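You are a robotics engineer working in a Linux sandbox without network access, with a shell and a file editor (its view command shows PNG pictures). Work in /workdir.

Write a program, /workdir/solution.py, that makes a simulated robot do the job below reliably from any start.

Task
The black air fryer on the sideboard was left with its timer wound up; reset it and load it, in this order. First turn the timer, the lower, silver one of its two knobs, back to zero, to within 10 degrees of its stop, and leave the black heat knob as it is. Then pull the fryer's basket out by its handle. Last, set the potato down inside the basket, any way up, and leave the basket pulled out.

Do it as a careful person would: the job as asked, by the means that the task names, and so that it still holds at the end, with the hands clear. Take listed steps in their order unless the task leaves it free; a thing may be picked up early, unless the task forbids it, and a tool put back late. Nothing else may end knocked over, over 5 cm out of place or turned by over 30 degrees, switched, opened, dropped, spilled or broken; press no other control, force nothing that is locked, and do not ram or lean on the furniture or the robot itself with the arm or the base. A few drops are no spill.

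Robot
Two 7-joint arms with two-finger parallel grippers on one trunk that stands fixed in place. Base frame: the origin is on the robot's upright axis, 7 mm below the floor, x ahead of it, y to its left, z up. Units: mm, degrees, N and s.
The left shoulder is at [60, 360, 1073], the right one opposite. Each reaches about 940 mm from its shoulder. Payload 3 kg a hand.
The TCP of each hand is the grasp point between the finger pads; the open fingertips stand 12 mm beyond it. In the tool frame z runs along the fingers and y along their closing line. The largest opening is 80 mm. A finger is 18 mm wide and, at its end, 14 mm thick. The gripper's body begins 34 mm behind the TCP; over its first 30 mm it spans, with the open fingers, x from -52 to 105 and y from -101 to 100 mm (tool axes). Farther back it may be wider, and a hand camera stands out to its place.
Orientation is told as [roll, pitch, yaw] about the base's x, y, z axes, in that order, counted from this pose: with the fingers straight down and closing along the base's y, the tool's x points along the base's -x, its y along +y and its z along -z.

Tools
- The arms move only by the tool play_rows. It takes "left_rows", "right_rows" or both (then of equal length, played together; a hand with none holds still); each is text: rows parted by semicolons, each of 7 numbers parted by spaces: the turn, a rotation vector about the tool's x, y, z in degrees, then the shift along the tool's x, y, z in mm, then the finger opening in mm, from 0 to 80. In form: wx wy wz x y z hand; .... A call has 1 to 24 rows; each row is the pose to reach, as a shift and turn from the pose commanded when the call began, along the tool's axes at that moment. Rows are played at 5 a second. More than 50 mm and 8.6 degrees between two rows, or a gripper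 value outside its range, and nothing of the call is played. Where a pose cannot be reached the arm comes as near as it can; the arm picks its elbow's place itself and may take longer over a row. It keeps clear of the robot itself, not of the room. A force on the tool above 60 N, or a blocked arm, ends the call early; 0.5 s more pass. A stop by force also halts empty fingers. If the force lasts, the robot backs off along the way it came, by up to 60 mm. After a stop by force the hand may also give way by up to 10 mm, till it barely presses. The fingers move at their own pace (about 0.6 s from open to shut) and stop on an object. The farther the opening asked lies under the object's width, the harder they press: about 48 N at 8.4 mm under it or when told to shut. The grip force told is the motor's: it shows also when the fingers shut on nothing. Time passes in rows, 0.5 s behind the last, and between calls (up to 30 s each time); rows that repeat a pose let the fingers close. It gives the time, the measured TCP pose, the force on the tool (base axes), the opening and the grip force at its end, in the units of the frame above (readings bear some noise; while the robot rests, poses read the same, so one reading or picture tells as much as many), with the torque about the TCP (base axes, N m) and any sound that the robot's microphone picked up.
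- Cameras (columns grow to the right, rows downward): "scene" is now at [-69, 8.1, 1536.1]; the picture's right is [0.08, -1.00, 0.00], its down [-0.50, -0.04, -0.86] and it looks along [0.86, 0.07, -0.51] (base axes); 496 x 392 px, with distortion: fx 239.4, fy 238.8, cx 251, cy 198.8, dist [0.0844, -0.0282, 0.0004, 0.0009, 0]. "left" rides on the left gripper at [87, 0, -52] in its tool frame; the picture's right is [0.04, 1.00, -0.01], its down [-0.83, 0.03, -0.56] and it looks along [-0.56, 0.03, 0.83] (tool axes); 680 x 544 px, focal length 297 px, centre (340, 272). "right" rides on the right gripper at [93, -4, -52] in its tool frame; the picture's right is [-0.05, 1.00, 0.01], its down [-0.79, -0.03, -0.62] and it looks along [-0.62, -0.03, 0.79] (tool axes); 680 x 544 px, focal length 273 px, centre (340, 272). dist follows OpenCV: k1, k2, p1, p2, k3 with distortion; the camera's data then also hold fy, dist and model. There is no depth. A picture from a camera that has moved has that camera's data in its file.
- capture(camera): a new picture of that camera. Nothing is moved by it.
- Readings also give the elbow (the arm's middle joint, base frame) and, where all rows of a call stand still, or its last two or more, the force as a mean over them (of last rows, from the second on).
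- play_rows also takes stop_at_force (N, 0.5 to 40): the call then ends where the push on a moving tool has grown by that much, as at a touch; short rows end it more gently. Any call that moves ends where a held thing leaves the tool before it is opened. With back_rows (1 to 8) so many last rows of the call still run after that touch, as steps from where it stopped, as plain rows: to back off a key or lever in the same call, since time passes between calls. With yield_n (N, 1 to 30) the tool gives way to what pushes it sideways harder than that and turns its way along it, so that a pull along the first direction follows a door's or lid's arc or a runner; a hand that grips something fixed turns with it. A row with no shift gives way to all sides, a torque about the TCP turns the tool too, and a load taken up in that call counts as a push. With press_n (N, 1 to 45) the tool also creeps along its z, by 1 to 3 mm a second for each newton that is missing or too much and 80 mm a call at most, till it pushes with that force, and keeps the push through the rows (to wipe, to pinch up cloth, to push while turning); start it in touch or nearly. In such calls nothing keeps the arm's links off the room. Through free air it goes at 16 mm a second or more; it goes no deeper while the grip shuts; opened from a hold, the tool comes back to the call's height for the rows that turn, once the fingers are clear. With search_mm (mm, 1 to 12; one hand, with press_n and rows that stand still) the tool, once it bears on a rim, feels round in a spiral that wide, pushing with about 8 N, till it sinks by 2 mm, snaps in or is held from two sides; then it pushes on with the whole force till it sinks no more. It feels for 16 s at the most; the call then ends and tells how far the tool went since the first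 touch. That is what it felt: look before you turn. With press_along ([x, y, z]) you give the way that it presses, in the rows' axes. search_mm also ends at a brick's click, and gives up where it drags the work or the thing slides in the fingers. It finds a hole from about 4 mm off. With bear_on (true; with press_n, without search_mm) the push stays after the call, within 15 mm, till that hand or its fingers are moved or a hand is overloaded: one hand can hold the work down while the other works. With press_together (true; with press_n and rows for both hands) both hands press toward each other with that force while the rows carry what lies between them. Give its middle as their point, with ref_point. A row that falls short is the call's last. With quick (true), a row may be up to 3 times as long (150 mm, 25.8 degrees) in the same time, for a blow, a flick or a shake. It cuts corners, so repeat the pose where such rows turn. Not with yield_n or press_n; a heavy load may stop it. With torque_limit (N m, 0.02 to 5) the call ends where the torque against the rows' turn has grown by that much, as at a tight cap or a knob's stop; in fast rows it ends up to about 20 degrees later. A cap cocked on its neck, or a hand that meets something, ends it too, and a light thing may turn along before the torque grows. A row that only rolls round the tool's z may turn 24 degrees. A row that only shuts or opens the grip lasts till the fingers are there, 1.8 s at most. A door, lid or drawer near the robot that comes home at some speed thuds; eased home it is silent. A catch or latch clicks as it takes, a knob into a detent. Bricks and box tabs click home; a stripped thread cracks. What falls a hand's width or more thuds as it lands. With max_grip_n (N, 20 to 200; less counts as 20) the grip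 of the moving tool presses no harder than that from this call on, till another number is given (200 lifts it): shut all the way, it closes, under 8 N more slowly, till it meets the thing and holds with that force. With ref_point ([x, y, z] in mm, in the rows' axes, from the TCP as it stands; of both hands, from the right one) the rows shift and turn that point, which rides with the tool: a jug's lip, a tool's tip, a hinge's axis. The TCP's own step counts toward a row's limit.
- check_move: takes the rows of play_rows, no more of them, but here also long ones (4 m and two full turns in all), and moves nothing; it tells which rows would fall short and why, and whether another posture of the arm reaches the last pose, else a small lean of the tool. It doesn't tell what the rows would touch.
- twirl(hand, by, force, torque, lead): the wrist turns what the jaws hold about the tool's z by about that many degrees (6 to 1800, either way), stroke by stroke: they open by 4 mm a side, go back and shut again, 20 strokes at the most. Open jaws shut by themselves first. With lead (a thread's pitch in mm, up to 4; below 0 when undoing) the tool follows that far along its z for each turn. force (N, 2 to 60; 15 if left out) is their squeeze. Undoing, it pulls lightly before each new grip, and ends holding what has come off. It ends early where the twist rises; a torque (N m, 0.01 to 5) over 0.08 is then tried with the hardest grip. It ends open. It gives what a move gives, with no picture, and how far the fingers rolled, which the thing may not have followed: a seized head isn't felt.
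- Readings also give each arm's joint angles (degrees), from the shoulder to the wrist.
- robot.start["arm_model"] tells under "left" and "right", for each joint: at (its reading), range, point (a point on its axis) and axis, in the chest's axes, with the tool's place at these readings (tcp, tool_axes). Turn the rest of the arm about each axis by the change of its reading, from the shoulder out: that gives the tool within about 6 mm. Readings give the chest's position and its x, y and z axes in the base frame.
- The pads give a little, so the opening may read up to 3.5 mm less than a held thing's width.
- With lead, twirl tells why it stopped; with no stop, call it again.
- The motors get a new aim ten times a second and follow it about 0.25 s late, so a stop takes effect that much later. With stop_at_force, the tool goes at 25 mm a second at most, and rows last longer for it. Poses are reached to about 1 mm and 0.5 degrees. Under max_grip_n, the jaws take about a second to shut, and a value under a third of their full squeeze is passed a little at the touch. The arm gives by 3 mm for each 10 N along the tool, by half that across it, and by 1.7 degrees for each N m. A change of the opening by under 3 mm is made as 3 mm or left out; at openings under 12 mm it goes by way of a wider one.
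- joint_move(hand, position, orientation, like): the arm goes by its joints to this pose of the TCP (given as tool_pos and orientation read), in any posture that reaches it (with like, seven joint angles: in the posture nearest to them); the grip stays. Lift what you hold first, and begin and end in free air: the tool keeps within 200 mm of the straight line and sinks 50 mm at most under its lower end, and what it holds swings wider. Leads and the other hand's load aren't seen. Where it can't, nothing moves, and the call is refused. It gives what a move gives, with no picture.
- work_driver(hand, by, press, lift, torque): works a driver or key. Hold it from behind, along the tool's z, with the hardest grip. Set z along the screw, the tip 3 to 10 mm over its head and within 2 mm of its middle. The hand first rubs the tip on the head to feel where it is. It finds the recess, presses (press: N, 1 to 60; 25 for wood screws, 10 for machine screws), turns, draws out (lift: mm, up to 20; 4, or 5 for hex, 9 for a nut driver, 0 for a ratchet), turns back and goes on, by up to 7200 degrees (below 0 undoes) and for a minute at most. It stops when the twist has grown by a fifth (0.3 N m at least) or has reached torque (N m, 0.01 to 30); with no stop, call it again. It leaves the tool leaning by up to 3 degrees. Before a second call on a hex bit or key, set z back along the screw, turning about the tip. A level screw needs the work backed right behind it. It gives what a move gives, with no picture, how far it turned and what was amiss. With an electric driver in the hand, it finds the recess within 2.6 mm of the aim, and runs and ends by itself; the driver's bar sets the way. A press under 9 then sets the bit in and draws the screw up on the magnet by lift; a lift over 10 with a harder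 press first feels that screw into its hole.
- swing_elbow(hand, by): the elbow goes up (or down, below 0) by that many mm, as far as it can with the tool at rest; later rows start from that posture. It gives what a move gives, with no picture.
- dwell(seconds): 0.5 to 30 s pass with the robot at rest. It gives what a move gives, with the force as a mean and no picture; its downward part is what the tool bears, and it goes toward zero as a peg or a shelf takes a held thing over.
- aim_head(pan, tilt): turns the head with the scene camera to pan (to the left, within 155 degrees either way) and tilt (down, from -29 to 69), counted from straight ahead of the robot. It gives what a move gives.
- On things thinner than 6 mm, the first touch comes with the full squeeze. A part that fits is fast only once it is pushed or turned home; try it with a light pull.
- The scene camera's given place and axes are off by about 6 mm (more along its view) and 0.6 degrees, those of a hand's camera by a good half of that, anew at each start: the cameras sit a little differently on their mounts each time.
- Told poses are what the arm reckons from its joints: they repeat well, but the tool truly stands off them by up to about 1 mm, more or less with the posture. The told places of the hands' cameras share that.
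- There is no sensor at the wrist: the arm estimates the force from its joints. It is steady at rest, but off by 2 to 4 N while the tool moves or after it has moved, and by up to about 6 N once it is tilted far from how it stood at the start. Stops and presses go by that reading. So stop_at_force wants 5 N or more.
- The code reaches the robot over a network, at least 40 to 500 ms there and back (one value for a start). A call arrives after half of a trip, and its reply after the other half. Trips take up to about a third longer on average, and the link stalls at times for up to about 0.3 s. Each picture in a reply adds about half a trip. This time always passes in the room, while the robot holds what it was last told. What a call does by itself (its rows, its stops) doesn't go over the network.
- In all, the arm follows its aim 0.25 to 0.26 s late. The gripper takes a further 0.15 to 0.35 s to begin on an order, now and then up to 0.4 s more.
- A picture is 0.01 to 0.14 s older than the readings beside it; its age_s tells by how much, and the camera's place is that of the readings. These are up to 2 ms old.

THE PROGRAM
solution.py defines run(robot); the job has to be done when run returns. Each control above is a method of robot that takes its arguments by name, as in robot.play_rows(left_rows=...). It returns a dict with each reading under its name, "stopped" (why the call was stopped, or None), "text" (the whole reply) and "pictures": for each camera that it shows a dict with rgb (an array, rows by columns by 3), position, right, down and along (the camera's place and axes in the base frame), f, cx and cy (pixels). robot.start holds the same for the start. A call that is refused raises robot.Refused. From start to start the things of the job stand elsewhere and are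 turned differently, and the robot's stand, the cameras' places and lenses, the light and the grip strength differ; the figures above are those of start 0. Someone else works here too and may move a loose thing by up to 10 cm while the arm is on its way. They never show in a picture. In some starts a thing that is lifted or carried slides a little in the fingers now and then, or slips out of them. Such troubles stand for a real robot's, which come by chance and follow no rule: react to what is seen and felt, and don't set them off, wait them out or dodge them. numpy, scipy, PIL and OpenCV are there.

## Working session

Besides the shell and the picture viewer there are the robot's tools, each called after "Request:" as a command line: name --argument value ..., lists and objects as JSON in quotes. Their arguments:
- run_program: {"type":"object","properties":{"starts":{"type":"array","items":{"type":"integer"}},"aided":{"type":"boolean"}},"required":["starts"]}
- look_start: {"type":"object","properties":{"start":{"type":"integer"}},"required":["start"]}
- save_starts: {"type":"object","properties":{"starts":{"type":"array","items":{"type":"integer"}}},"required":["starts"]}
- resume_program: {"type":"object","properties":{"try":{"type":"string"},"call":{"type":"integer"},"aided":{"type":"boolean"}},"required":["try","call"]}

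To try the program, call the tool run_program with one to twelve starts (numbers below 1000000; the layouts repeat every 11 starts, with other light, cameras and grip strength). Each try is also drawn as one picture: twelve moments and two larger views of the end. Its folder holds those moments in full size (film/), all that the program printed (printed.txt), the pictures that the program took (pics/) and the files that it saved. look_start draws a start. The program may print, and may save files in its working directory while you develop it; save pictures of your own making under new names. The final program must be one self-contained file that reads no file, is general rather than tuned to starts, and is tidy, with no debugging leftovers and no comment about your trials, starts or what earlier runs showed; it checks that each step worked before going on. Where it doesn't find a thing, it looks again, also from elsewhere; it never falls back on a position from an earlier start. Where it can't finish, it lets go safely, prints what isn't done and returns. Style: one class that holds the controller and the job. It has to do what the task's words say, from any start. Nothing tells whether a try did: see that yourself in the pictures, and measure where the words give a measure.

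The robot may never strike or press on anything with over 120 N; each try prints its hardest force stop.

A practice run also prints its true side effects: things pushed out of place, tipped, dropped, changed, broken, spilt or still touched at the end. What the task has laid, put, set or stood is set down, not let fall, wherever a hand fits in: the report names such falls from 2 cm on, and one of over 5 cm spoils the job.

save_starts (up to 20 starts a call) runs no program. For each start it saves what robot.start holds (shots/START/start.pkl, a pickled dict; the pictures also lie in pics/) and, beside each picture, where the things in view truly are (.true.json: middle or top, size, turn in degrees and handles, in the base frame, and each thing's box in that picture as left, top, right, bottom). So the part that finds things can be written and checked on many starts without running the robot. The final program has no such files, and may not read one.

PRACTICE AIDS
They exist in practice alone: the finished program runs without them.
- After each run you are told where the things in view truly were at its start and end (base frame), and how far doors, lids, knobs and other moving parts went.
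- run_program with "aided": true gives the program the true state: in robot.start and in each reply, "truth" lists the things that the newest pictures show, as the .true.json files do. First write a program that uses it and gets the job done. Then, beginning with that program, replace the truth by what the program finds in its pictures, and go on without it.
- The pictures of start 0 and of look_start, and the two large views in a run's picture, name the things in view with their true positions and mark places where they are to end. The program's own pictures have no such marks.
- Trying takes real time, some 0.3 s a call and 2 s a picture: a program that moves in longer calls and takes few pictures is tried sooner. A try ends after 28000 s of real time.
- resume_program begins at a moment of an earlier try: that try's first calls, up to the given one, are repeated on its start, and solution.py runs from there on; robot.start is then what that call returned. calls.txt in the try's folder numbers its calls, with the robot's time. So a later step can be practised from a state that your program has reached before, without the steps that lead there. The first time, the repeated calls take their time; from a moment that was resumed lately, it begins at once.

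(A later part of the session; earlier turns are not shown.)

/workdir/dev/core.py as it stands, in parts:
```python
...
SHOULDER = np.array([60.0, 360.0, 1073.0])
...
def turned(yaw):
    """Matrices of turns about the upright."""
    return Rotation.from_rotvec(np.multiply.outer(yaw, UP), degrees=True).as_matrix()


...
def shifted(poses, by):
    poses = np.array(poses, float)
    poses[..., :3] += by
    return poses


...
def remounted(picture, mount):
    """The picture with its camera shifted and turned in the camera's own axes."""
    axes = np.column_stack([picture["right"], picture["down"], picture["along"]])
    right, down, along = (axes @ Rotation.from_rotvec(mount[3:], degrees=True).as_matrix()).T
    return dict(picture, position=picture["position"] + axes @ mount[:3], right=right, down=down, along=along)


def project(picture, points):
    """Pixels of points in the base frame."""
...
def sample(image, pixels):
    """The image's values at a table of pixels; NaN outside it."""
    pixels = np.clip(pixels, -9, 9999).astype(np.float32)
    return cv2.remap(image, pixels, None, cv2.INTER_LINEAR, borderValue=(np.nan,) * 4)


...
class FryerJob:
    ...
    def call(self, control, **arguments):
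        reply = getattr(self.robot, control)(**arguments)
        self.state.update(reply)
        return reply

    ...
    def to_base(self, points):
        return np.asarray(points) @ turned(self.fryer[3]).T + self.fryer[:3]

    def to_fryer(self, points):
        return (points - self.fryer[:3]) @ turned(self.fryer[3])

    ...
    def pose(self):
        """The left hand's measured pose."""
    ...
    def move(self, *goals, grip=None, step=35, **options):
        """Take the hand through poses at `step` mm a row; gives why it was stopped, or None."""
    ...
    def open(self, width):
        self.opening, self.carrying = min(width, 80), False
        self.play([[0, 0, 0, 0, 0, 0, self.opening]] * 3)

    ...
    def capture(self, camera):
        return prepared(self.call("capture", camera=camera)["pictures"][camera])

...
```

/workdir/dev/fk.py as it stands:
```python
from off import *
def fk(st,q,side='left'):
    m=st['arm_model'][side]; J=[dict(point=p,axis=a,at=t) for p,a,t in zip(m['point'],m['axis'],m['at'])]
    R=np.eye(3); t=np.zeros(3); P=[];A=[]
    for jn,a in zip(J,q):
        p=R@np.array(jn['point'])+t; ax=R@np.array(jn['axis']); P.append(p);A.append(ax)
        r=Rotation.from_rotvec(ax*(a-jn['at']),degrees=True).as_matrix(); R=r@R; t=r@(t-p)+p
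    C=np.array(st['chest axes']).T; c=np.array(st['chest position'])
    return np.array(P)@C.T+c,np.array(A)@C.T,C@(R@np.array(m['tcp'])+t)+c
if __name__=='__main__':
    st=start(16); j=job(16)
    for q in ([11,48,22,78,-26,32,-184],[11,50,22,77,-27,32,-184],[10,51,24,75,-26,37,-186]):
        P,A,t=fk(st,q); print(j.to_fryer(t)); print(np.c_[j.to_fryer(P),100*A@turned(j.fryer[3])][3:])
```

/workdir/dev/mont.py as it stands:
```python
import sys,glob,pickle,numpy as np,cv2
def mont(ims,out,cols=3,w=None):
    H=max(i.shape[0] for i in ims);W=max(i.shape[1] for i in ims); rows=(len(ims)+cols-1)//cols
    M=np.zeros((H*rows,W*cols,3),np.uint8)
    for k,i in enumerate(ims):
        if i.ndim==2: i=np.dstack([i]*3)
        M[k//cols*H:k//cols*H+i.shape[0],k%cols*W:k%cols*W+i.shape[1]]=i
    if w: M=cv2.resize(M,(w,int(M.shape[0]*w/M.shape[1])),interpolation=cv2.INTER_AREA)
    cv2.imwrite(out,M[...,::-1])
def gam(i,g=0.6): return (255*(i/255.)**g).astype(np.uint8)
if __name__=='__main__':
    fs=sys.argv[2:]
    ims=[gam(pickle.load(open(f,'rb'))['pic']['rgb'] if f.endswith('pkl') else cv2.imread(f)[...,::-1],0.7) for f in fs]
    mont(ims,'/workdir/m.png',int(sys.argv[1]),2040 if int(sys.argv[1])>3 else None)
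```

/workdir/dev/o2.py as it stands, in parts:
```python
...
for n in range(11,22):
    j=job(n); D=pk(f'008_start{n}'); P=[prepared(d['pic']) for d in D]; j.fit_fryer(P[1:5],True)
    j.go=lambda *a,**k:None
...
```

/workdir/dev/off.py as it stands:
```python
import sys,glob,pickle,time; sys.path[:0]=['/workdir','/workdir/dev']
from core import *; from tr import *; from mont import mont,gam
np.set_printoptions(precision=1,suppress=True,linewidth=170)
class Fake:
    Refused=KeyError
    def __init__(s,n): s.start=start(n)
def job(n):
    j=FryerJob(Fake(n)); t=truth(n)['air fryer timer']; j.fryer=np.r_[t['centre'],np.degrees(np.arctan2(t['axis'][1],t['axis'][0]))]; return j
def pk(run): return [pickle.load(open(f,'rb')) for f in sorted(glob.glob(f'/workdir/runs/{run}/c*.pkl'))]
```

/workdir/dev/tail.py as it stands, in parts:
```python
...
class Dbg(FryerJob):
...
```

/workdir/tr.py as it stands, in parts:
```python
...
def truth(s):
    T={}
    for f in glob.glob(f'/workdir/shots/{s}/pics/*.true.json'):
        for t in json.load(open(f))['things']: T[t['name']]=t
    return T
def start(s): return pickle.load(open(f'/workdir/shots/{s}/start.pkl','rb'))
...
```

```bash
cd /workdir && sed -n '/<< survey/,$p' runs/015_start14/log.txt | head -30 | cut -c1-200; echo; sed -n '/<< survey/,$p' runs/015_start12/log.txt | cut -c1-220 | grep -v capture | tail -50
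```

```text
<< survey_worktop None (([-123.0, 456.0, -215.0], [400, 1000, 130], 0, False), array([-101.,  284.])) 3.4s
  #40 capture c12
<< spot_potato ('outline', array([-78.2,  30.9]), array([62.8, 84.3]))  0.0s
<< plan_route [array([-147.8,   30.7,   10.8,   19.8,   -0.4,   -0.3])]  0.0s
  #41 play_ t80 [-147.1   30.2   11.2   20.1   -0.5   -0. ] F [ 0.5 -0.6 -1.4] w 80.1 q [   6   30   42   86  -36   57 -130]   
  #42 capture c13
<< spot_potato ('outline', array([-78.5,  33.3]), array([63.1, 68.4]))  0.0s
<< plan_grasp (None, np.False_)  0.2s
<< plan_grasp (array([ -78.1,   33.7, -190. ,   21.2,  -21.2,  135. ]), np.True_) ({'basket_out': False}, np.float32(14.888216), np.float64(93.42685441254685)) 0.2s
>> pick
<< plan_route [array([-101.1,   56.7, -133.7,   21.2,  -21.2,  135. ])]  0.0s
  #43 play_ t86 [-100.9   57.5 -134.4   20.9  -21.5  134.8] F [ 0.3 -0.5 -1. ] w 80.1 q [ 11  38  24  96  -6  20 -21]   
  #44 capture c14
<< spot_potato ('outline', array([97.8, 47. ]), array([66.2, 47.1]))  0.0s
<< pick False  5.8s
  #45 capture c15
<< spot_potato ('outline', array([98.5, 48. ]), array([72.2, 46.5]))  0.0s
<< plan_route [[ -82.8  119.2  -12.2   20.9  -21.5  134.8] [-131.    53.4  119.2   22.9   -9.5  -12.5] [ -37.9   56.9   73.9   22.9   -9.5  -12.5]]  0.2s
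  #46 play_ t92 [-126.4   58.3  106.7   22.8  -10.3    2.1] F [-0.5 -0.8 -1.4] w 80.1 q [  -5   27   50   83  -28   56 -137]   
  #47 play_ t95 [-38.5  55.4  73.9  23.   -9.3 -12.6] F [-1.2 -0.1 -1.1] w 80.1 q [   8   47   44   54  -37   64 -156]   
  #48 capture c16
<< spot_potato ('outline', array([-80.1,  33.5]), array([63.8, 66.8]))  0.0s
<< plan_route [[-120.5  102.8   72.8   23.    -9.3  -12.6] [-131.2   68.    81.    19.8   -0.4   -0.3] [-149.7   33.2   10.8   19.8   -0.4   -0.3]]  0.2s
  #49 play_ t98 [-149.5   32.9   11.4   19.7   -0.3   -0.2] F [ 0.5  0.3 -1.6] w 80.1 q [   4   31   44   87  -38   58 -130]   
  #50 capture c17
<< spot_potato ('outline', array([-78.1,  33.6]), array([61.6, 70.8]))  0.0s
<< plan_grasp (None, np.False_)  0.1s
<< plan_grasp (array([ -77.6,   34.1, -190. ,   21.2,  -21.2,  135. ]), np.True_) ({'basket_out': False}, np.float32(15.034939), np.float64(93.14561498054468)) 0.1s
>> pick
<< plan_route [array([-100.6,   57.1, -133.7,   21.2,  -21.2,  135. ])]  0.0s

<< survey_worktop None (([-121.0, 460.0, -215.0], [400, 1000, 130], 0, False), array([-99., 286.])) 3.1s
<< spot_potato ('outline', array([-117.1,  399.5]), array([63.6, 56.8]))  0.0s
<< plan_route [array([-184.3,  395.7,   11.4,   19.5,   -0.4,    4.7])]  0.0s
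  #34 play_ t61 [-183.8  395.8   11.5   19.7   -0.2    4.7] F [-0.  -0.2  0. ] w 80.1 q [  -6  -78  -47  163  -52   70 -155]   
<< spot_potato ('outline', array([-116.1,  399.8]), array([62.9, 51. ]))  0.0s
<< plan_grasp (array([-116.9,  401. , -190. ,    8.7,    5. ,  210. ]), np.False_) ({'basket_out': True}, np.float32(14.990491), np.float64(9.478234051601362)) 0.3s
<< plan_grasp (array([-116.9,  401. , -190. ,    8.7,    5. ,  210. ]), np.False_) ({'basket_out': False}, np.float32(14.990491), np.float64(9.478234051601362)) 0.3s
>> pick
<< plan_route [[-149.1  336.2    8.    19.7   -0.2    4.7] [-138.5  340.3  -52.6    8.7    5.   210. ] [-126.6  395.4 -126.     8.7    5.   210. ]]  0.2s
  #36 play_ t67 [-141.3  339.   -36.7   11.4    3.6  158.9] F [-0.6 -0.   1.3] w 80.1 q [-23 -42 -23 163 -25  47 -11]   
  #37 play_ t70 [-127.4  395.1 -125.7    8.5    4.8  209.9] F [ 0.  -1.3  0.2] w 80.1 q [-36 -21 -20 164 -20  28  29]   
<< spot_potato ('outline', array([-114.7,  399.3]), array([59.2, 64.6]))  0.0s
  #39 play_ t74 [-116.7  401.3 -190.6    8.5    4.8  209.9] F [ 0.  -0.3  1.2] w 80.1 q [-34  -5 -22 163 -18  13  27] {'stop_at_force': 6}  
  #40 play_ t76 [-116.7  401.3 -190.5    8.5    4.9  210. ] F [ 0.  -0.3  1.1] w 58.8 q [-34  -6 -22 163 -18  13  27] {'max_grip_n': 40}  
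  #41 play_ t78 [-119.3  399.9 -164.7    9.1    5.5  210. ] F [-0.2 -1.   0.1] w 58.8 q [-36 -12 -21 164 -21  18  30]   
<< pick True  23.0s
>> set_aside
<< plan_route [array([ -99. ,  286. , -165. ,    8.7,    5. ,  210. ])]  0.0s
  #42 play_ t80 [ -98.5  285.8 -164.8    8.3    4.6  210.2] F [-0.5 -1.   0. ] w 58.8 q [-28 -10  -9 162 -18  20  46]   
  #43 play_ t83 [ -98.5  285.5 -190.4    8.7    5.2  210.2] F [-0.7 -0.3  0.9] w 58.8 q [-30  -5  -9 162 -22  15  50] {'stop_at_force': 5} stopped in row 11 (left hand): the force on the tool changed by as much as was as
  #44 play_ t84 [ -98.5  285.5 -190.4    8.7    5.2  210.2] F [-0.6 -0.4  0.7] w 77.0 q [-30  -5  -9 162 -22  15  50]   
  #45 play_ t86 [-108.5  279.8 -126.6    8.7    5.2  210.3] F [-0.6 -0.9  0. ] w 77.0 q [-28 -19  -8 163 -17  28  46]   
<< set_aside None  14.7s
  #46 play_ t87 [-108.5  279.8 -126.6    8.7    5.2  210.3] F [-0.8 -0.9  0.2] w 79.8 q [-28 -19  -8 163 -17  28  46]   
<< spot_potato ('outline', array([-95.9, 284.2]), array([60.1, 64.8]))  0.0s
<< plan_route [array([-162.5,  288.7,    8.8,   19.8,    0.4,   -0.3])]  0.0s
  #48 play_ t93 [-154.6  287.1   -9.9   18.3    1.1   29.6] F [ 0.  -0.3 -0.5] w 79.8 q [   1  -60  -38  165  -45   57 -117]   
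  #49 play_ t94 [-162.8  288.8    9.2   19.8    0.3   -0.5] F [ 0.7 -1.   0. ] w 79.8 q [   5  -67  -39  165  -48   63 -144]   
<< spot_potato ('outline', array([-97.8, 284.2]), array([64.5, 49.9]))  0.0s
<< plan_grasp (array([ -97.8,  284.5, -190. ,    0. ,    0. ,  180. ]), np.True_) ({'basket_out': True}, np.float32(23.0), np.float64(46.23695898260587)) 0.3s
>> slide_basket
<< plan_route [array([-220.,  120.,   70.,   20.,    0.,    0.])]  0.0s
  #51 play_ t97 [-220.   119.8   69.3   19.9    0.    -0.2] F [ 0.7 -0.3  0.6] w 79.8 q [  21  -58  -16  158  -30   68 -123]   
  #52 joint t100 [-220.1   29.9   19.5   89.1   12.     8.1] F [ 0.5 -1.6  1.1] w 79.8 q [ 17 -30  21 167 -91  76 -40]   
  #53 play_ t101 [-129.8    0.6   70.9   65.     5.8    4.6] F [-0.3 -1.9  0. ] w 79.8 q [ 13 -29   1 151 -83  49 -69]   
<< fit_fryer None (array([ 626.6,  427.1, 1069.1,   37.3]), array([ 1.8,  1.8, -0. , -0.2,  0.3, -0.1])) 0.0s
  #55 play_ t104 [ -70.1   -0.1 -118.9   89.8    0.4    0.5] F [ 0.4 -2.2 -0.2] w 59.8 q [   7   10    6  150 -127   79  -16]   
  #56 play_ t107 [ -35.5   -0.3 -117.7   90.     0.1    0.1] F [ 0.3 -2.5  0.9] w 59.8 q [   5   12    4  146 -131   76  -16] {'stop_at_force': 8}  
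  #57 play_ t108 [ -35.5    0.1 -117.7   90.     0.1    0.1] F [ 1.1 -1.6  2.1] w 29.7 q [   5   12    4  146 -132   76  -16] {'max_grip_n': 60}  
  #58 play_ t116 [-203.     0.4 -117.9   92.9   -0.4   -0.2] F [ 6.1 -1.   0.8] w 30.1 q [  19    5   18  162 -107   90  -13] {'stop_at_force': 40, 'yield_n': 8}  
  #59 play_ t118 [-203.     0.4 -117.9   93.2   -0.4   -0.2] F [ 2.2 -2.9  2.8] w 30.1 q [  19    6   18  162 -107   91  -13] {'stop_at_force': 7} stopped in row 3 (left hand): the force on the tool changed by as much as
  #60 play_ t119 [-202.8   -0.1 -118.1   93.7   -1.2   -0.7] F [ 0.8 -3.1  0.2] w 59.8 q [  19    6   17  162 -108   92  -13]   
  #61 play_ t121 [-248.5    1.    39.4   93.6   -1.    -0.6] F [-0.1 -3.7  1. ] w 80.1 q [ 25 -32  18 168 -95  77 -41]   
  #62 play_ t123 [-129.9   -0.    70.8   65.2    5.7    4.9] F [-0.9 -2.7  0.5] w 80.1 q [ 19 -29  -4 151 -85  51 -68]   
<< fit_fryer None (array([ 627. ,  427. , 1068.8,   37.4]), array([ 1.8,  1.8, -0. , -0.2,  0.3, -0.1])) 0.0s
!! slide_basket RuntimeError('the basket stuck 168 mm out')
>> withdraw
<< plan_route [array([-230.,  200.,  150.,   10.,    0.,    0.])]  0.0s
  #64 play_ t126 [-231.6  199.6  149.2   10.1   -0.1   -0.1] F [0.  0.7 0.8] w 80.1 q [  27  -66  -22  144  -28   93 -130]   
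<< withdraw None  2.7s
```

```bash
cd /workdir && ls runs; ls runs/015_start12 runs/015_start12/film; grep -n "" runs/015_start12/calls.txt | sed -n 55,64p | cut -c1-400; cat runs/015_start12/printed.txt
```

```text
002_start1
003_start7
004_start9
005_start10
006_start0
007_start5
008_start1
008_start11
008_start12
008_start13
008_start14
008_start15
008_start16
008_start17
008_start18
008_start19
008_start20
008_start21
010_start21
011_start16
012_start14
013_start16
013_start20
013_start22
014_start13
014_start25
015_start12
015_start14
015_start20
015_start22
runs/015_start12:
c01.pkl
c02.pkl
c03.pkl
c04.pkl
c05.pkl
c06.pkl
c07.pkl
c08.pkl
c09.pkl
c10.pkl
c11.pkl
c12.pkl
c13.pkl
c14.pkl
c15.pkl
c16.pkl
c17.pkl
calls.txt
film
film.png
log.txt
pics
printed.txt
solution.py

runs/015_start12/film:
00_0s.png
01_8s.png
02_16s.png
03_29s.png
04_43s.png
05_58s.png
06_67s.png
07_80s.png
08_93s.png
09_107s.png
10_116s.png
11_126s.png
55:55 104.2 s play_rows
56:56 106.6 s play_rows
57:57 108.5 s play_rows
58:58 116.3 s play_rows
59:59 117.5 s play_rows
60:60 119.1 s play_rows
61:61 121.2 s play_rows
62:62 123.0 s play_rows
63:63 123.0 s capture
64:64 125.8 s play_rows
Cannot go on: the basket stuck 168 mm out
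Not done: pulling the basket out, setting the potato in the basket
```

```bash
cd /workdir && python3 dev/mont.py 2 runs/015_start12/film/10_116s.png runs/015_start12/film/11_126s.png runs/015_start12/c16.pkl runs/015_start12/c17.pkl; cat runs/002_start1/printed.txt | tail -30 | cut -c1-250
```

```text
cat: runs/002_start1/printed.txt: No such file or directory
```

View /workdir/m.png

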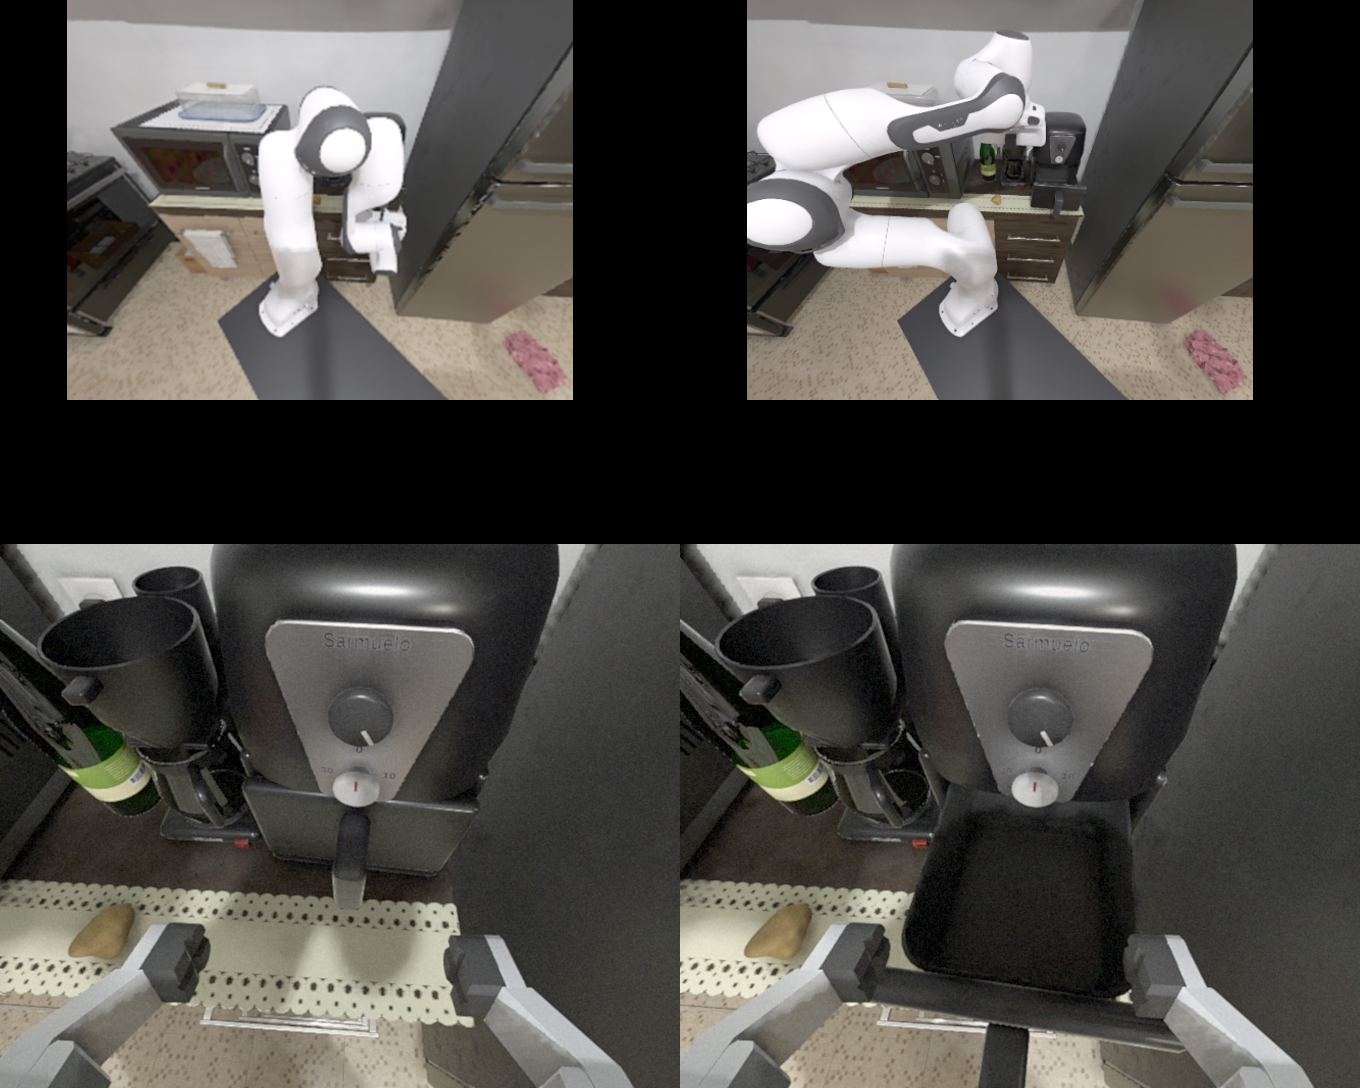

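```bash
cd /workdir && cat > dev/t1.py <<'E'
from fk import *
st=start(12); j=job(12)
for q in ([19,5,18,162,-107,90,-13],[17,-30,21,167,-91,76,-40],[25,-32,18,168,-95,77,-41],[-34,-5,-22,163,-18,13,27],[5,-67,-39,165,-48,63,-144],[-28,-10,-9,162,-18,20,46]):
    P,A,t=fk(st,q); print(q,'tcp',j.to_fryer(t),'span',np.linalg.norm(P[4]-SHOULDER)); 
    if q[0]==19: print(np.c_[j.to_fryer(P),100*A@turned(j.fryer[3])])
print(j.to_fryer(SHOULDER))
E
python3 dev/t1.py; ls runs/002_start1
```

```text
[19, 5, 18, 162, -107, 90, -13] tcp [-207.7   -0.8 -118.8] span 280.61094806427184
[[-494.   286.6    5.1    0.     0.  -100. ]
 [-494.   286.6    5.1   82.8   56.1    0. ]
 [-478.5  263.8  319.9   -4.9    7.2  -99.6]
 [-455.8  184.8  313.1   96.    27.9   -2.7]
 [-418.    20.5  -41.7   -3.9   22.7   97.3]
 [-418.    20.5  -41.7   -1.5  -97.4   22.7]
 [-307.6   -0.1 -122.9  -99.9    0.6   -4.1]]
[17, -30, 21, 167, -91, 76, -40] tcp [-222.3   27.    21.3] span 252.4311852132631
[25, -32, 18, 168, -95, 77, -41] tcp [-246.6    2.1   36. ] span 246.77018393735483
[-34, -5, -22, 163, -18, 13, 27] tcp [-118.   396.8 -191.4] span 274.8854814216436
[5, -67, -39, 165, -48, 63, -144] tcp [-166.2  284.6    7.2] span 263.69227388978555
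[-28, -10, -9, 162, -18, 20, 46] tcp [ -99.4  278.3 -163.4] span 280.5160257223116
[-493.8  286.6    5. ]
pics
```

```bash
cd /workdir && cat tr.py; cat > dev/t2.py <<'E'
from off import *
print({k:v for k,v in truth(12).items()})
ims=[]
for n in (11,12,13,14,15,16,17,18,19,20,21):
    j=job(n); ps=pk(f'008_start{n}')
    xs,ys=np.arange(150.,-300,-2),np.arange(560.,-340,-2)
    P=np.stack(np.meshgrid(xs,ys,[-215.],indexing='ij'),-1)[:,:,0]
    best=None
    for p in ps:
        pic=p['pic']
        if pic['rgb'].shape[0]!=544: continue
        c=j.to_fryer(pic['position']); a=pic['along']@turned(j.fryer[3])
        s=-a[2]-abs(c[1])/400
        if best is None or s>best[0]: best=(s,pic,c)
    im=sample(best[1]['rgb'].astype(np.float32),project(best[1],j.to_base(P)))
    im=gam(np.nan_to_num(im)).copy()
    for l in (0,-100,-200): cv2.line(im,(int((560-l)/2),0),(int((560-l)/2),225),(255,0,0),1)
    cv2.putText(im,str(n%11),(5,20),0,0.7,(255,255,0),2); ims.append(im); print(n,best[2])
mont(ims,'/workdir/m.png',4)
E
python3 dev/t2.py
```

```text
import json,pickle,glob,numpy as np
def truth(s):
    T={}
    for f in glob.glob(f'/workdir/shots/{s}/pics/*.true.json'):
        for t in json.load(open(f))['things']: T[t['name']]=t
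    return T
def start(s): return pickle.load(open(f'/workdir/shots/{s}/start.pkl','rb'))
if __name__=='__main__':
  import sys
  for s in range(int(sys.argv[1]),int(sys.argv[2])):
    T=truth(s); d=start(s)
    t=T.get('air fryer timer',{});b=T.get('air fryer basket',{});h=T.get('air fryer heat dial',{});p=T.get('potato')
    print(s,'T',t.get('centre'),t.get('axis'),t.get('now'),'H',h.get('centre'),h.get('now'),'B',b.get('centre'),b.get('handles'),b.get('now'))
    print('    P',p and (p['centre'],p['size'],p['yaw'],p['tilt'],p['foot_top_z']), T.get('freezer door',{}).get('pivot'), T.get('freezer door',{}).get('centre'))
    print('    ',d['left_tool_pos'],d['right_tool_pos'],d['head pan, tilt'],[(d['pictures'][c]['f'],d['pictures'][c]['rgb'].shape[:2]) for c in ('scene','left','right')])
{'air fryer timer': {'name': 'air fryer timer', 'centre': [627.0, 427.0, 1068.0], 'handles': [[625.0, 425.0, 1068.0]], 'moves': 'turns', 'axis': [0.8, 0.6, 0.0], 'pivot': [638.0, 435.0, 1068.0], 'now': 118.9, 'shut_open': [0.0, 270.0], 'box': [273, 360, 300, 389]}, 'air fryer basket': {'name': 'air fryer basket', 'centre': [685.0, 470.0, 942.0], 'handles': [[599.0, 406.0, 948.0]], 'moves': 'slides', 'axis': [-0.8, -0.6, 0.0], 'now': 0.0, 'shut_open': [0.0, 200.0], 'box': [248, 262, 384, 390]}, 'potato': {'name': 'potato', 'centre': [295.0, 674.0, 871.0], 'size': [53.0, 72.0, 43.0], 'yaw': 128.0, 'tilt': 22, 'foot_top_z': [836.0, 906.0], 'box': [495, 0, 552, 69]}, 'air fryer heat dial': {'name': 'air fryer heat dial', 'centre': [630.0, 429.0, 1128.0], 'handles': [[628.0, 427.0, 1128.0]], 'moves': 'turns', 'axis': [0.8, 0.6, 0.0], 'pivot': [640.0, 437.0, 1128.0], 'now': 150.0, 'shut_open': [0.0, 180.0], 'box': [260, 407, 294, 449]}, 'filter basket': {'name': 'filter basket', 'centre': [575.0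, 656.0, 1068.0], 'size': [128.0, 146.0, 100.0], 'yaw': -49.0, 'tilt': 0, 'foot_top_z': [1018.0, 1118.0], 'box': [448, 297, 617, 440]}, 'soda bottle cap': {'name': 'soda bottle cap', 'centre': [496.0, 781.0, 1160.0], 'size': [33.0, 33.0, 16.0], 'yaw': -92.0, 'tilt': 0, 'foot_top_z': [1152.0, 1168.0]}, 'coffee carafe': {'name': 'coffee carafe', 'centre': [569.0, 651.0, 945.0], 'size': [125.0, 153.0, 122.0], 'yaw': -49.0, 'tilt': 0, 'foot_top_z': [884.0, 1006.0], 'box': [403, 236, 532, 338]}, 'air fryer': {'name': 'air fryer', 'centre': [752.0, 521.0, 1025.0], 'size': [252.0, 287.0, 345.0], 'yaw': -53.0, 'tilt': 0, 'foot_top_z': [853.0, 1198.0], 'box': [239, 255, 492, 544]}, 'coffee maker tank': {'name': 'coffee maker tank', 'centre': [663.0, 733.0, 1068.0], 'size': [72.0, 72.0, 100.0], 'yaw': -49.0, 'tilt': 0, 'foot_top_z': [1018.0, 1118.0], 'box': [529, 416, 614, 468]}, 'soda bottle': {'name': 'soda bottle', 'centre': [496.0, 781.0, 1009.0], 'size': [83.0, 83.0, 312.0], 'yaw': -92.0, 'tilt': 0, 'foot_top_z': [853.0, 1165.0], 'box': [516, 180, 680, 332]}, 'coffee maker switch': {'name': 'coffee maker switch', 'centre': [562.0, 578.0, 867.0], 'handles': [[560.0, 576.0, 867.0]], 'moves': 'slides', 'axis': [0.75, 0.66, 0.0], 'now': -0.0, 'shut_open': [0.0, 4.0], 'box': [396, 241, 409, 253]}, 'coffee maker': {'name': 'coffee maker', 'centre': [611.0, 687.0, 935.0], 'size': [150.0, 210.0, 165.0], 'yaw': -49.0, 'tilt': 0, 'foot_top_z': [853.0, 1018.0], 'box': [394, 203, 557, 340]}}
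11 [-136.6   -2.5  168.7]
12 [-137.5   -4.7  170.5]
13 [-136.5    3.4  180.1]
14 [-94.6  34.4  21.7]
15 [-137.    -7.5  168.9]
16 [-136.4   -3.   171.6]
17 [-133.4   -7.2  177.9]
18 [-137.2   -0.7  171.5]
19 [-132.    -1.5  175.3]
20 [-136.2   -0.1  168.4]
21 [-134.6    2.3  173.9]
```

View /workdir/m.png

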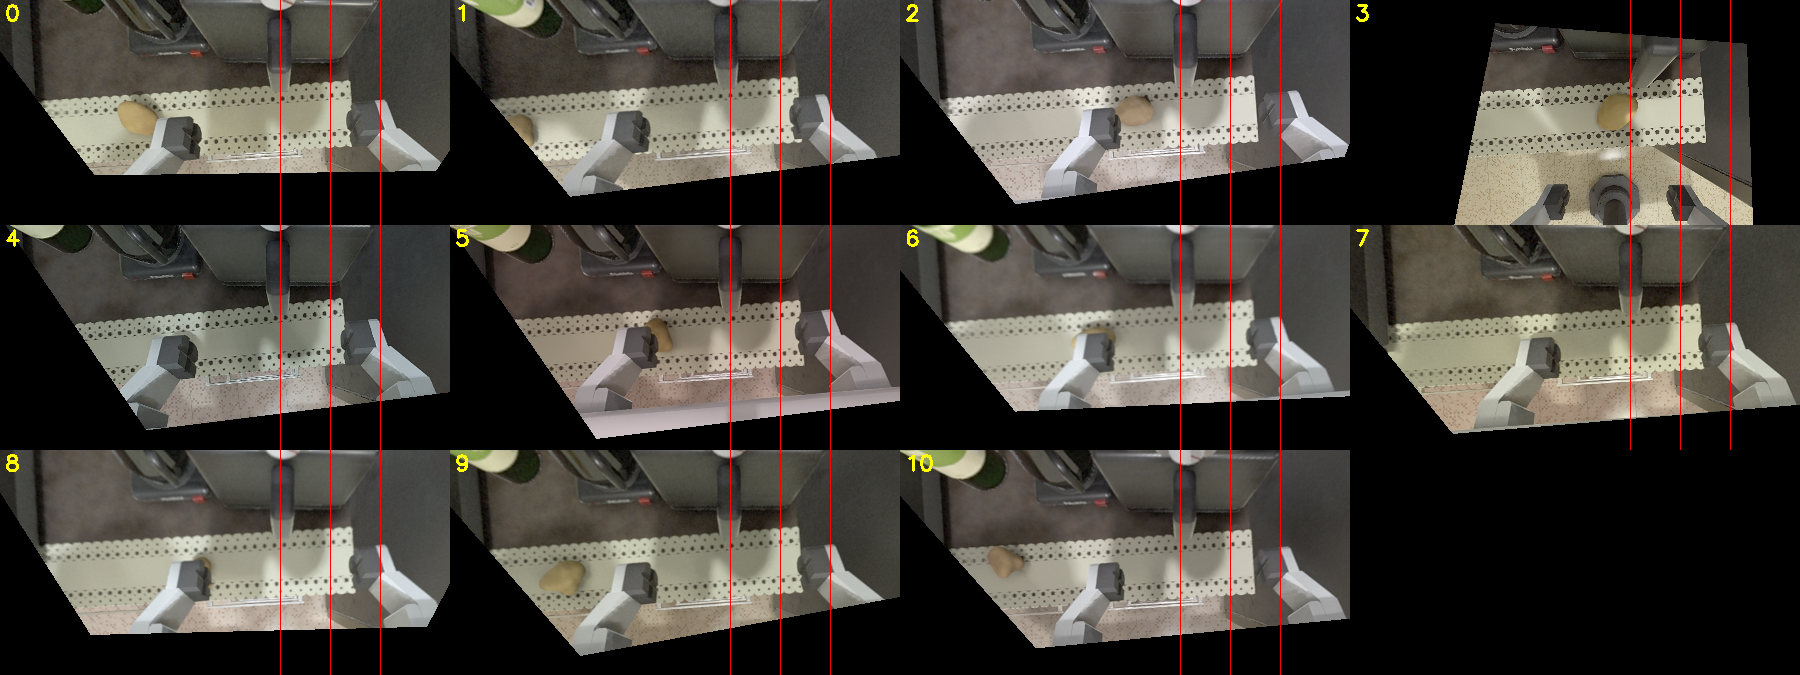

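```bash
cd /workdir && cat > dev/x1.py <<'E'
def run(robot):
    j = Dbg.__new__(Dbg); j.f = open('log.txt', 'w')
    j.robot = robot; j.state = dict(robot.start); j.fryer = np.array([626.6, 427.1, 1069.1, 37.3]); j.mount = np.zeros(6); j.white = np.zeros(2)
    j.opening = 0; j.carrying = False
    p = j.pose()
    for d in (130, 145, 155, 162, 168, 174, 180, 186, 192, 198):
        s = j.move(shifted(p, [-d, 0, 0]), step=8, stop_at_force=12)
        print(d, j.pose(), np.array(j.state['left_contact_force']) @ turned(j.fryer[3]), np.array(j.state['left_wrist_torque']) @ turned(j.fryer[3]), j.state['left_joint angles'], s)
        if s: break
    print(j.state['text'])
    j.open(60)
    p = j.pose()
    for d in (10, 20, 30, 45, 60):
        s = j.move(shifted(p, [-d, 0, 0]), step=8, stop_at_force=12)
        print(d, j.pose(), np.array(j.state['left_contact_force']) @ turned(j.fryer[3]), np.array(j.state['left_wrist_torque']) @ turned(j.fryer[3]), j.state['left_joint angles'], s)
        if s: break
    j.call('aim_head', pan=37, tilt=55); j.capture('scene')
E
cat dev/core.py dev/tail.py dev/x1.py > solution.py
```

```text
(no output)
```

Request:
resume_program --try "015_start12" --call 57

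```text
start 12: the program ran to its end; ended at 119 s after 9 calls; force stops 0; side effects: none; picture: runs/016_start12/film.png
truly, at the start (base frame, mm): air fryer timer middle [627.0, 427.0, 1068.0], turned to 118.9 degrees (shut 0.0, open 270.0); air fryer basket middle [685.0, 470.0, 942.0], slid to 0.0 (shut 0.0, open 200.0); potato middle [295.0, 674.0, 871.0], turned 128.0 degrees; air fryer heat dial middle [630.0, 429.0, 1128.0], turned to 150.0 degrees (shut 0.0, open 180.0); filter basket middle [575.0, 656.0, 1068.0], turned -49.0 degrees; soda bottle cap middle [496.0, 781.0, 1160.0], turned -92.0 degrees; coffee carafe middle [569.0, 651.0, 945.0], turned -49.0 degrees; air fryer middle [752.0, 521.0, 1025.0], turned -53.0 degrees; coffee maker tank middle [663.0, 733.0, 1068.0], turned -49.0 degrees; soda bottle middle [496.0, 781.0, 1009.0], turned -92.0 degrees; coffee maker switch middle [562.0, 578.0, 867.0], slid to -0.0 (shut 0.0, open 4.0); coffee maker middle [611.0, 687.0, 935.0], turned -49.0 degrees
truly, at the end (base frame, mm): air fryer timer middle [627.0, 427.0, 1068.0], turned to 0.1 degrees (shut 0.0, open 270.0); air fryer basket middle [684.0, 470.0, 942.0], slid to 0.7 (shut 0.0, open 200.0); potato middle [379.0, 593.0, 871.0], turned 129.0 degrees; air fryer heat dial middle [630.0, 429.0, 1128.0], turned to 150.0 degrees (shut 0.0, open 180.0); coffee maker switch middle [562.0, 578.0, 867.0], slid to -0.0 (shut 0.0, open 4.0); air fryer middle [752.0, 521.0, 1025.0], turned -53.0 degrees; coffee carafe middle [569.0, 651.0, 945.0], turned -49.0 degrees; filter basket middle [575.0, 656.0, 1068.0], turned -49.0 degrees; cutlery drawer middle [588.0, 511.0, 647.0], slid to 0.0 (shut 0.0, open 340.0);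 coffee maker middle [611.0, 687.0, 935.0], turned -49.0 degrees; lace runner middle [322.0, 654.0, 831.0], its own corners [[-192.0, 1146.0, 853.0], [607.0, 227.0, 610.0], [705.0, 313.0, 610.0], [-94.0, 1231.0, 853.0]], 92% lying open; coffee maker tank middle [663.0, 733.0, 1068.0], turned -49.0 degrees; soda bottle middle [496.0, 781.0, 1009.0], turned -92.0 degrees
truly, parts that move: air fryer timer turns from 0 (shut) to 270 (open) degrees: 118.9 at the start, 0.1 to 118.9 on the way, 0.1 at the end; air fryer basket slides from 0 (shut) to 200 (open) mm: 0 at the start, 0 to 0.7 on the way, 0.7 at the end; air fryer heat dial turns from 0 (shut) to 180 (open) degrees: 150 at the start, 150 to 150 on the way, 150 at the end; coffee maker switch slides from 0 (shut) to 4 (open) mm: -0 at the start, -0 to -0 on the way, -0 at the end; cutlery drawer slides from 0 (shut) to 340 (open) mm: 0 at the start, 0 to 0 on the way, 0 at the end; microwave door turns from 0 (shut) to 100 (open) degrees: 0 at the start, 0 to 0 on the way, 0 at the end; sideboard right door turns from 0 (shut) to 100 (open) degrees: 0 at the start, 0 to 0 on the way, 0 at the end
130 [ -36.1   -0.3 -117.9   90.    -0.2   -0.1] [ 1.4 -2.7  0.6] [0.8 0.9 0.1] [5.4, 12.4, 4.2, 146.6, -131.6, 76.5, -16.2] stopped in row 2 (left hand): the force on the tool changed by as much as was asked; the commanded pose now lies on the row's line, as far along as the tool got
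t: 109.6
left_tool_pos: [598.1, 405.0, 951.2]
left_orientation: [175.3, 90.0, 32.5]
left_contact_force: [2.8, -1.3, 0.6]
left_wrist_torque: [0.12, 1.19, 0.07]
left_gripper_width: 30.1
left_finger_force: 59.3
left_joint angles: [5.4, 12.4, 4.2, 146.6, -131.6, 76.5, -16.2]
left_elbow: [206.9, 340.0, 1364.1]
right_tool_pos: [269.8, -359.8, 1350.7]
right_orientation: [0.0, 0.0, 0.0]
right_contact_force: [-0.6, 0.4, -0.2]
right_wrist_torque: [0.02, -0.05, -0.05]
right_gripper_width: 80.1
right_finger_force: 0.0
right_joint angles: [43.9, -57.2, -15.4, 118.3, -14.6, 117.2, 28.7]
right_elbow: [-84.9, -530.0, 1311.1]
left joints allow a turn about the tool's z of: [190.0, -130.0]
chest position: [-0.1, -0.1, 1073.1]
chest axes: [[1.0, 0.0, 0.0], [0.0, 1.0, 0.0], [0.0, 0.0, 1.0]]
head pan, tilt: [43.9, 41.9]
stopped in row 2 (left hand): the force on the tool changed by as much as was asked; the commanded pose now lies on the row's line, as far along as the tool got
10 [ -46.    -1.3 -117.9   90.    -0.3   -0.2] [ 0.6 -2.7  0.3] [0.7 0.  0.4] [6.1, 11.8, 4.8, 147.7, -130.5, 77.2, -16.1] None
20 [ -56.    -0.1 -118.3   90.    -0.3   -0.2] [ 1.4 -2.2  0.3] [0.5 0.1 0.6] [6.6, 11.0, 5.3, 149.1, -129.5, 77.9, -15.9] None
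30 [ -65.7   -0.6 -117.9   90.    -0.3   -0.2] [ 1.4 -1.5  0.8] [ 0.5 -0.1  0.4] [7.3, 10.3, 5.9, 150.1, -128.3, 78.5, -15.9] None
45 [ -81.     0.2 -118.    90.    -0.3   -0.2] [ 0.8 -2.5  0.3] [ 0.5 -0.2  0.5] [8.3, 9.2, 6.9, 152.0, -126.5, 79.5, -15.7] None
60 [ -96.3   -0.5 -117.7   90.    -0.3   -0.2] [ 0.9 -3.4  0.8] [ 0.6 -0.1  0.8] [9.4, 8.3, 8.0, 153.5, -124.5, 80.5, -15.6] None
```

```bash
cd /workdir && sed -i 's/for d in (130,/for d in (40, 130,/; 0,/stop_at_force=12/s//stop_at_force=40 if d < 50 else 12/' dev/x1.py && cat dev/core.py dev/tail.py dev/x1.py > solution.py
```

```text
(no output)
```

Request:
resume_program --try "015_start12" --call 57

```text
start 12: the program ran to its end; ended at 135 s after 19 calls; force stops 0; side effects: none; picture: runs/017_start12/film.png
truly, at the start (base frame, mm): air fryer timer middle [627.0, 427.0, 1068.0], turned to 118.9 degrees (shut 0.0, open 270.0); air fryer basket middle [685.0, 470.0, 942.0], slid to 0.0 (shut 0.0, open 200.0); potato middle [295.0, 674.0, 871.0], turned 128.0 degrees; air fryer heat dial middle [630.0, 429.0, 1128.0], turned to 150.0 degrees (shut 0.0, open 180.0); filter basket middle [575.0, 656.0, 1068.0], turned -49.0 degrees; soda bottle cap middle [496.0, 781.0, 1160.0], turned -92.0 degrees; coffee carafe middle [569.0, 651.0, 945.0], turned -49.0 degrees; air fryer middle [752.0, 521.0, 1025.0], turned -53.0 degrees; coffee maker tank middle [663.0, 733.0, 1068.0], turned -49.0 degrees; soda bottle middle [496.0, 781.0, 1009.0], turned -92.0 degrees; coffee maker switch middle [562.0, 578.0, 867.0], slid to -0.0 (shut 0.0, open 4.0); coffee maker middle [611.0, 687.0, 935.0], turned -49.0 degrees
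truly, at the end (base frame, mm): air fryer timer middle [627.0, 426.0, 1068.0], turned to 0.1 degrees (shut 0.0, open 270.0); air fryer basket middle [527.0, 351.0, 942.0], slid to 196.9 (shut 0.0, open 200.0); potato middle [379.0, 593.0, 871.0], turned 129.0 degrees; coffee maker switch middle [562.0, 578.0, 867.0], slid to -0.0 (shut 0.0, open 4.0); lace runner middle [322.0, 654.0, 831.0], its own corners [[-192.0, 1146.0, 853.0], [607.0, 227.0, 610.0], [705.0, 313.0, 610.0], [-94.0, 1231.0, 853.0]], 92% lying open; coffee carafe middle [569.0, 651.0, 945.0], turned -49.0 degrees; cutlery drawer middle [588.0, 511.0, 647.0], slid to 0.0 (shut 0.0, open 340.0)
truly, parts that move: air fryer timer turns from 0 (shut) to 270 (open) degrees: 118.9 at the start, 0.1 to 118.9 on the way, 0.1 at the end; air fryer basket slides from 0 (shut) to 200 (open) mm: 0 at the start, 0 to 196.9 on the way, 196.9 at the end; air fryer heat dial turns from 0 (shut) to 180 (open) degrees: 150 at the start, 150 to 150 on the way, 150 at the end; coffee maker switch slides from 0 (shut) to 4 (open) mm: -0 at the start, -0 to -0 on the way, -0 at the end; cutlery drawer slides from 0 (shut) to 340 (open) mm: 0 at the start, 0 to 0 on the way, 0 at the end
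 0. ] [13.2  2.   0.5] [ 0.3 -0.8  0.5] [17.2, 3.7, 16.0, 161.0, -109.1, 86.0, -14.9] None
162 [-197.6   -0.8 -118.1   90.1    0.     0. ] [14.1  2.5  2.4] [ 0.3  1.  -0.3] [18.0, 3.4, 16.8, 161.4, -107.6, 86.4, -14.9] None
168 [-203.5   -0.6 -118.2   90.     0.     0. ] [15.3  0.3  0.4] [0.5 0.1 0.1] [18.6, 3.1, 17.4, 161.7, -106.5, 86.7, -14.9] None
174 [-209.4   -0.5 -118.1   90.    -0.2   -0.1] [13.9 -2.3 -4.6] [ 0.2 -0.9  0.5] [19.1, 2.9, 18.0, 162.0, -105.4, 86.8, -14.9] None
180 [-214.8   -0.8 -118.    90.     0.2    0.1] [12.3 -2.5 -6.2] [ 0.2 -1.2  0.3] [19.7, 2.7, 18.5, 162.2, -104.2, 87.1, -14.9] None
186 [-222.1   -0.9 -118.3   90.     0.2    0.1] [14.7 -1.7 -3.6] [-0.  -0.9  0.2] [20.4, 2.5, 19.3, 162.5, -102.8, 87.5, -14.9] None
192 [-227.2   -0.7 -118.    90.     0.2    0.1] [13.8 -4.3 -6.5] [ 0.5 -0.5  0.6] [20.9, 2.3, 19.8, 162.7, -101.7, 87.6, -14.9] None
198 [-233.4   -0.2 -118.1   89.9   -0.2   -0.1] [12.3 -3.1 -3.7] [-0.1 -1.   0.5] [21.5, 1.9, 20.4, 163.1, -100.7, 87.6, -14.9] None
t: 125.0
left_tool_pos: [441.0, 285.5, 951.0]
left_orientation: [19.5, 89.9, -123.3]
left_contact_force: [11.6, 5.0, -3.7]
left_wrist_torque: [0.5, -0.82, 0.54]
left_gripper_width: 30.1
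left_finger_force: 59.6
left_joint angles: [21.5, 1.9, 20.4, 163.1, -100.7, 87.6, -14.9]
left_elbow: [131.0, 301.0, 1385.9]
right_tool_pos: [270.3, -359.4, 1350.7]
right_orientation: [0.0, 0.0, 0.0]
right_contact_force: [-0.6, 0.4, 0.3]
right_wrist_torque: [-0.07, -0.06, -0.09]
right_gripper_width: 80.1
right_finger_force: 0.1
right_joint angles: [43.9, -57.2, -15.4, 118.3, -14.5, 117.2, 28.6]
right_elbow: [-84.9, -530.0, 1311.1]
left joints allow a turn about the tool's z of: [190.0, -130.0]
chest position: [0.3, 0.2, 1073.1]
chest axes: [[1.0, 0.0, -0.0004], [0.0, 1.0, -0.0003], [0.0004, 0.0003, 1.0]]
head pan, tilt: [43.9, 41.9]
10 [-248.7   -0.7 -116.3   90.     0.     0. ] [ 1.6 -2.1 -0.2] [ 0.6 -0.2  0.3] [23.1, 1.5, 22.0, 163.5, -97.6, 88.6, -15.0] None
20 [-252.5   -0.3 -118.2   90.     0.     0. ] [ 0.4 -2.8  0.3] [ 0.5 -0.2  0.5] [23.5, 1.8, 22.4, 163.5, -96.8, 89.0, -14.6] None
30 [-264.2    0.1 -118.2   90.    -0.     0. ] [ 1.1 -2.1  1.2] [ 0.5 -0.2  0.4] [24.7, 1.7, 23.6, 163.8, -94.5, 89.6, -14.6] None
45 [-278.6   -0.5 -118.5   90.    -0.2   -0.1] [ 1.4 -3.3  0.4] [ 0.4 -0.2  0.4] [26.2, 1.8, 25.2, 163.8, -91.5, 90.4, -14.5] None
60 [-293.6    0.2 -118.    90.    -0.2   -0.1] [ 0.3 -2.2  0.3] [ 0.5 -0.1  0.5] [27.8, 1.6, 26.8, 163.9, -88.4, 91.2, -14.5] None
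```

```bash
cd /workdir && head -3 runs/017_start12/printed.txt | cut -c1-150; for r in 011_start16 013_start20 013_start22 014_start13 014_start25 015_start20 015_start22; do echo $r; sed -n '/>> slide_basket/,/<< slide_basket/p' runs/$r/log.txt | grep "fit_fryer\|yield\|force': 7" | sed -E "s/ q \[[^]]*\]//; s/ +/ /g" | cut -c1-150; done; for r in 003_start7 004_start9 005_start10 006_start0 007_start5; do echo $r; grep -i -m12 "pull" runs/$r/printed.txt | cut -c1-170; done
```

```text
40 [ -69.8   -0.2 -117.9   90.    -0.2   -0.1] [14.8 -3.1  1.2] [0.6 0.6 0.2] [7.6, 9.9, 6.2, 150.7, -127.8, 78.7, -15.9] None
130 [-165.2    0.4 -118.1   90.    -0.2   -0.1] [14.1 -0.2  0.4] [0.7 0.5 0. ] [14.9, 4.4, 13.6, 159.6, -113.8, 84.5, -15.0] None
145 [-180.5    0.4 -118.    90.1   -0.2   -0.1] [14.7  1.4  1.2] [ 0.4  0.4 -0.2] [16.3, 3.9, 15.1, 160.6, -111.0, 85.4, -14.9] None
011_start16
<< fit_fryer None (array([ 813.5, -1.6, 1072.8, 3. ]), array([-0.7, 5.5, -4.2, 0. , -0.2, -0.1])) 0.0s
 #40 play_ t82 [-209. 0.2 -117.7 90.1 -0.2 -0.1] F [2.2 6.2 0.1] w 29.9 {'stop_at_force': 40, 'yield_n': 8} 
 #41 play_ t86 [-235.6 -0.2 -117.8 90.1 -0. 0. ] F [ 2.1 5.2 -1. ] w 29.9 {'stop_at_force': 7} stopped in row 17 (left hand): the force on the tool ch
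<< fit_fryer None (array([ 813.5, -2.8, 1072.8, 3.4]), array([-0.7, 5.5, -4.2, 0. , -0.2, -0.1])) 0.0s
013_start20
013_start22
<< fit_fryer None (array([ 865.3, -90.1, 1082.5, -9.3]), array([-2.5, 3.8, -2.9, -0.3, 0.4, 0.1])) 0.0s
 #43 play_ t92 [-208.2 0.6 -118.1 90.2 -0.2 -0.2] F [ 2.4 2.1 -0.4] w 29.8 {'stop_at_force': 40, 'yield_n': 8} 
 #44 play_ t96 [-235.1 0.6 -117.7 90.2 -0.2 -0.2] F [ 0.7 2.8 -0.7] w 29.8 {'stop_at_force': 7} stopped in row 17 (left hand): the force on the tool c
<< fit_fryer None (array([ 865.4, -90.5, 1082.2, -9.2]), array([-2.5, 3.8, -2.9, -0.3, 0.4, 0.1])) 0.0s
014_start13
014_start25
015_start20
<< fit_fryer None (array([ 784.2, -126.8, 1078.2, -2.7]), array([ 0.1, -1.4, 0.2, -0.6, 0.5, 0.2])) 0.0s
 #43 play_ t85 [-208.1 -0.3 -118. 90.1 -0.1 -0. ] F [ 3.4 -0.2 1.4] w 30.0 {'stop_at_force': 40, 'yield_n': 8} 
 #44 play_ t89 [-234.5 -0.5 -118.2 90. -0.1 -0. ] F [ 3.3 -1.5 0.6] w 30.0 {'stop_at_force': 7} stopped in row 16 (left hand): the force on the tool c
<< fit_fryer None (array([ 784.5, -126.8, 1077.8, -2.6]), array([ 0.1, -1.4, 0.2, -0.6, 0.5, 0.2])) 0.0s
015_start22
<< fit_fryer None (array([ 865.1, -90.4, 1082.4, -9.4]), array([-2.4, 3.5, -2.8, -0.4, 0.3, 0.1])) 0.0s
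 #43 play_ t92 [-207.6 0.5 -117.6 90. 0.9 0.5] F [ 2.9 3.9 -0.2] w 30.0 {'stop_at_force': 40, 'yield_n': 8} 
 #44 play_ t96 [-235. 0.6 -117.6 89.8 0.5 0.3] F [ 0.7 2.5 -0.8] w 29.8 {'stop_at_force': 7} stopped in row 18 (left hand): the force on the tool chan
<< fit_fryer None (array([ 865.4, -90.6, 1082.1, -9.1]), array([-2.4, 3.5, -2.8, -0.4, 0.3, 0.1])) 0.0s
003_start7
004_start9
005_start10
006_start0
007_start5
```

```bash
cd /workdir && grep -n "spot_potato\|capture\|>>" runs/015_start22/log.txt | tail -12; python3 dev/mont.py 2 runs/015_start14/c14.pkl runs/015_start14/c13.pkl $(ls runs/015_start22/c*.pkl | tail -3 | head -1) $(ls runs/015_start22/c*.pkl | tail -1)
```

```text
76:<< spot_potato ('outline', array([-87.1, 265.3]), array([65. , 55.7]))  0.0s
78:>> pick
81:  #53 capture c17
82:<< spot_potato ('outline', array([-88.9, 265.6]), array([65.1, 54.3]))  0.0s
87:>> set_in_basket
101:  #67 capture c18
102:<< spot_potato ('outline', array([8.5, 6. ]), array([ 57.7, 107.8]))  0.0s
106:  #70 capture c19
107:<< spot_potato ('outline', array([-27.6,  21.6]), array([52.7, 63.3]))  0.0s
110:  #72 capture c20
111:<< spot_potato ('outline', array([-20.6,  18.2]), array([53.2, 77. ]))  0.0s
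112:>> withdraw
```

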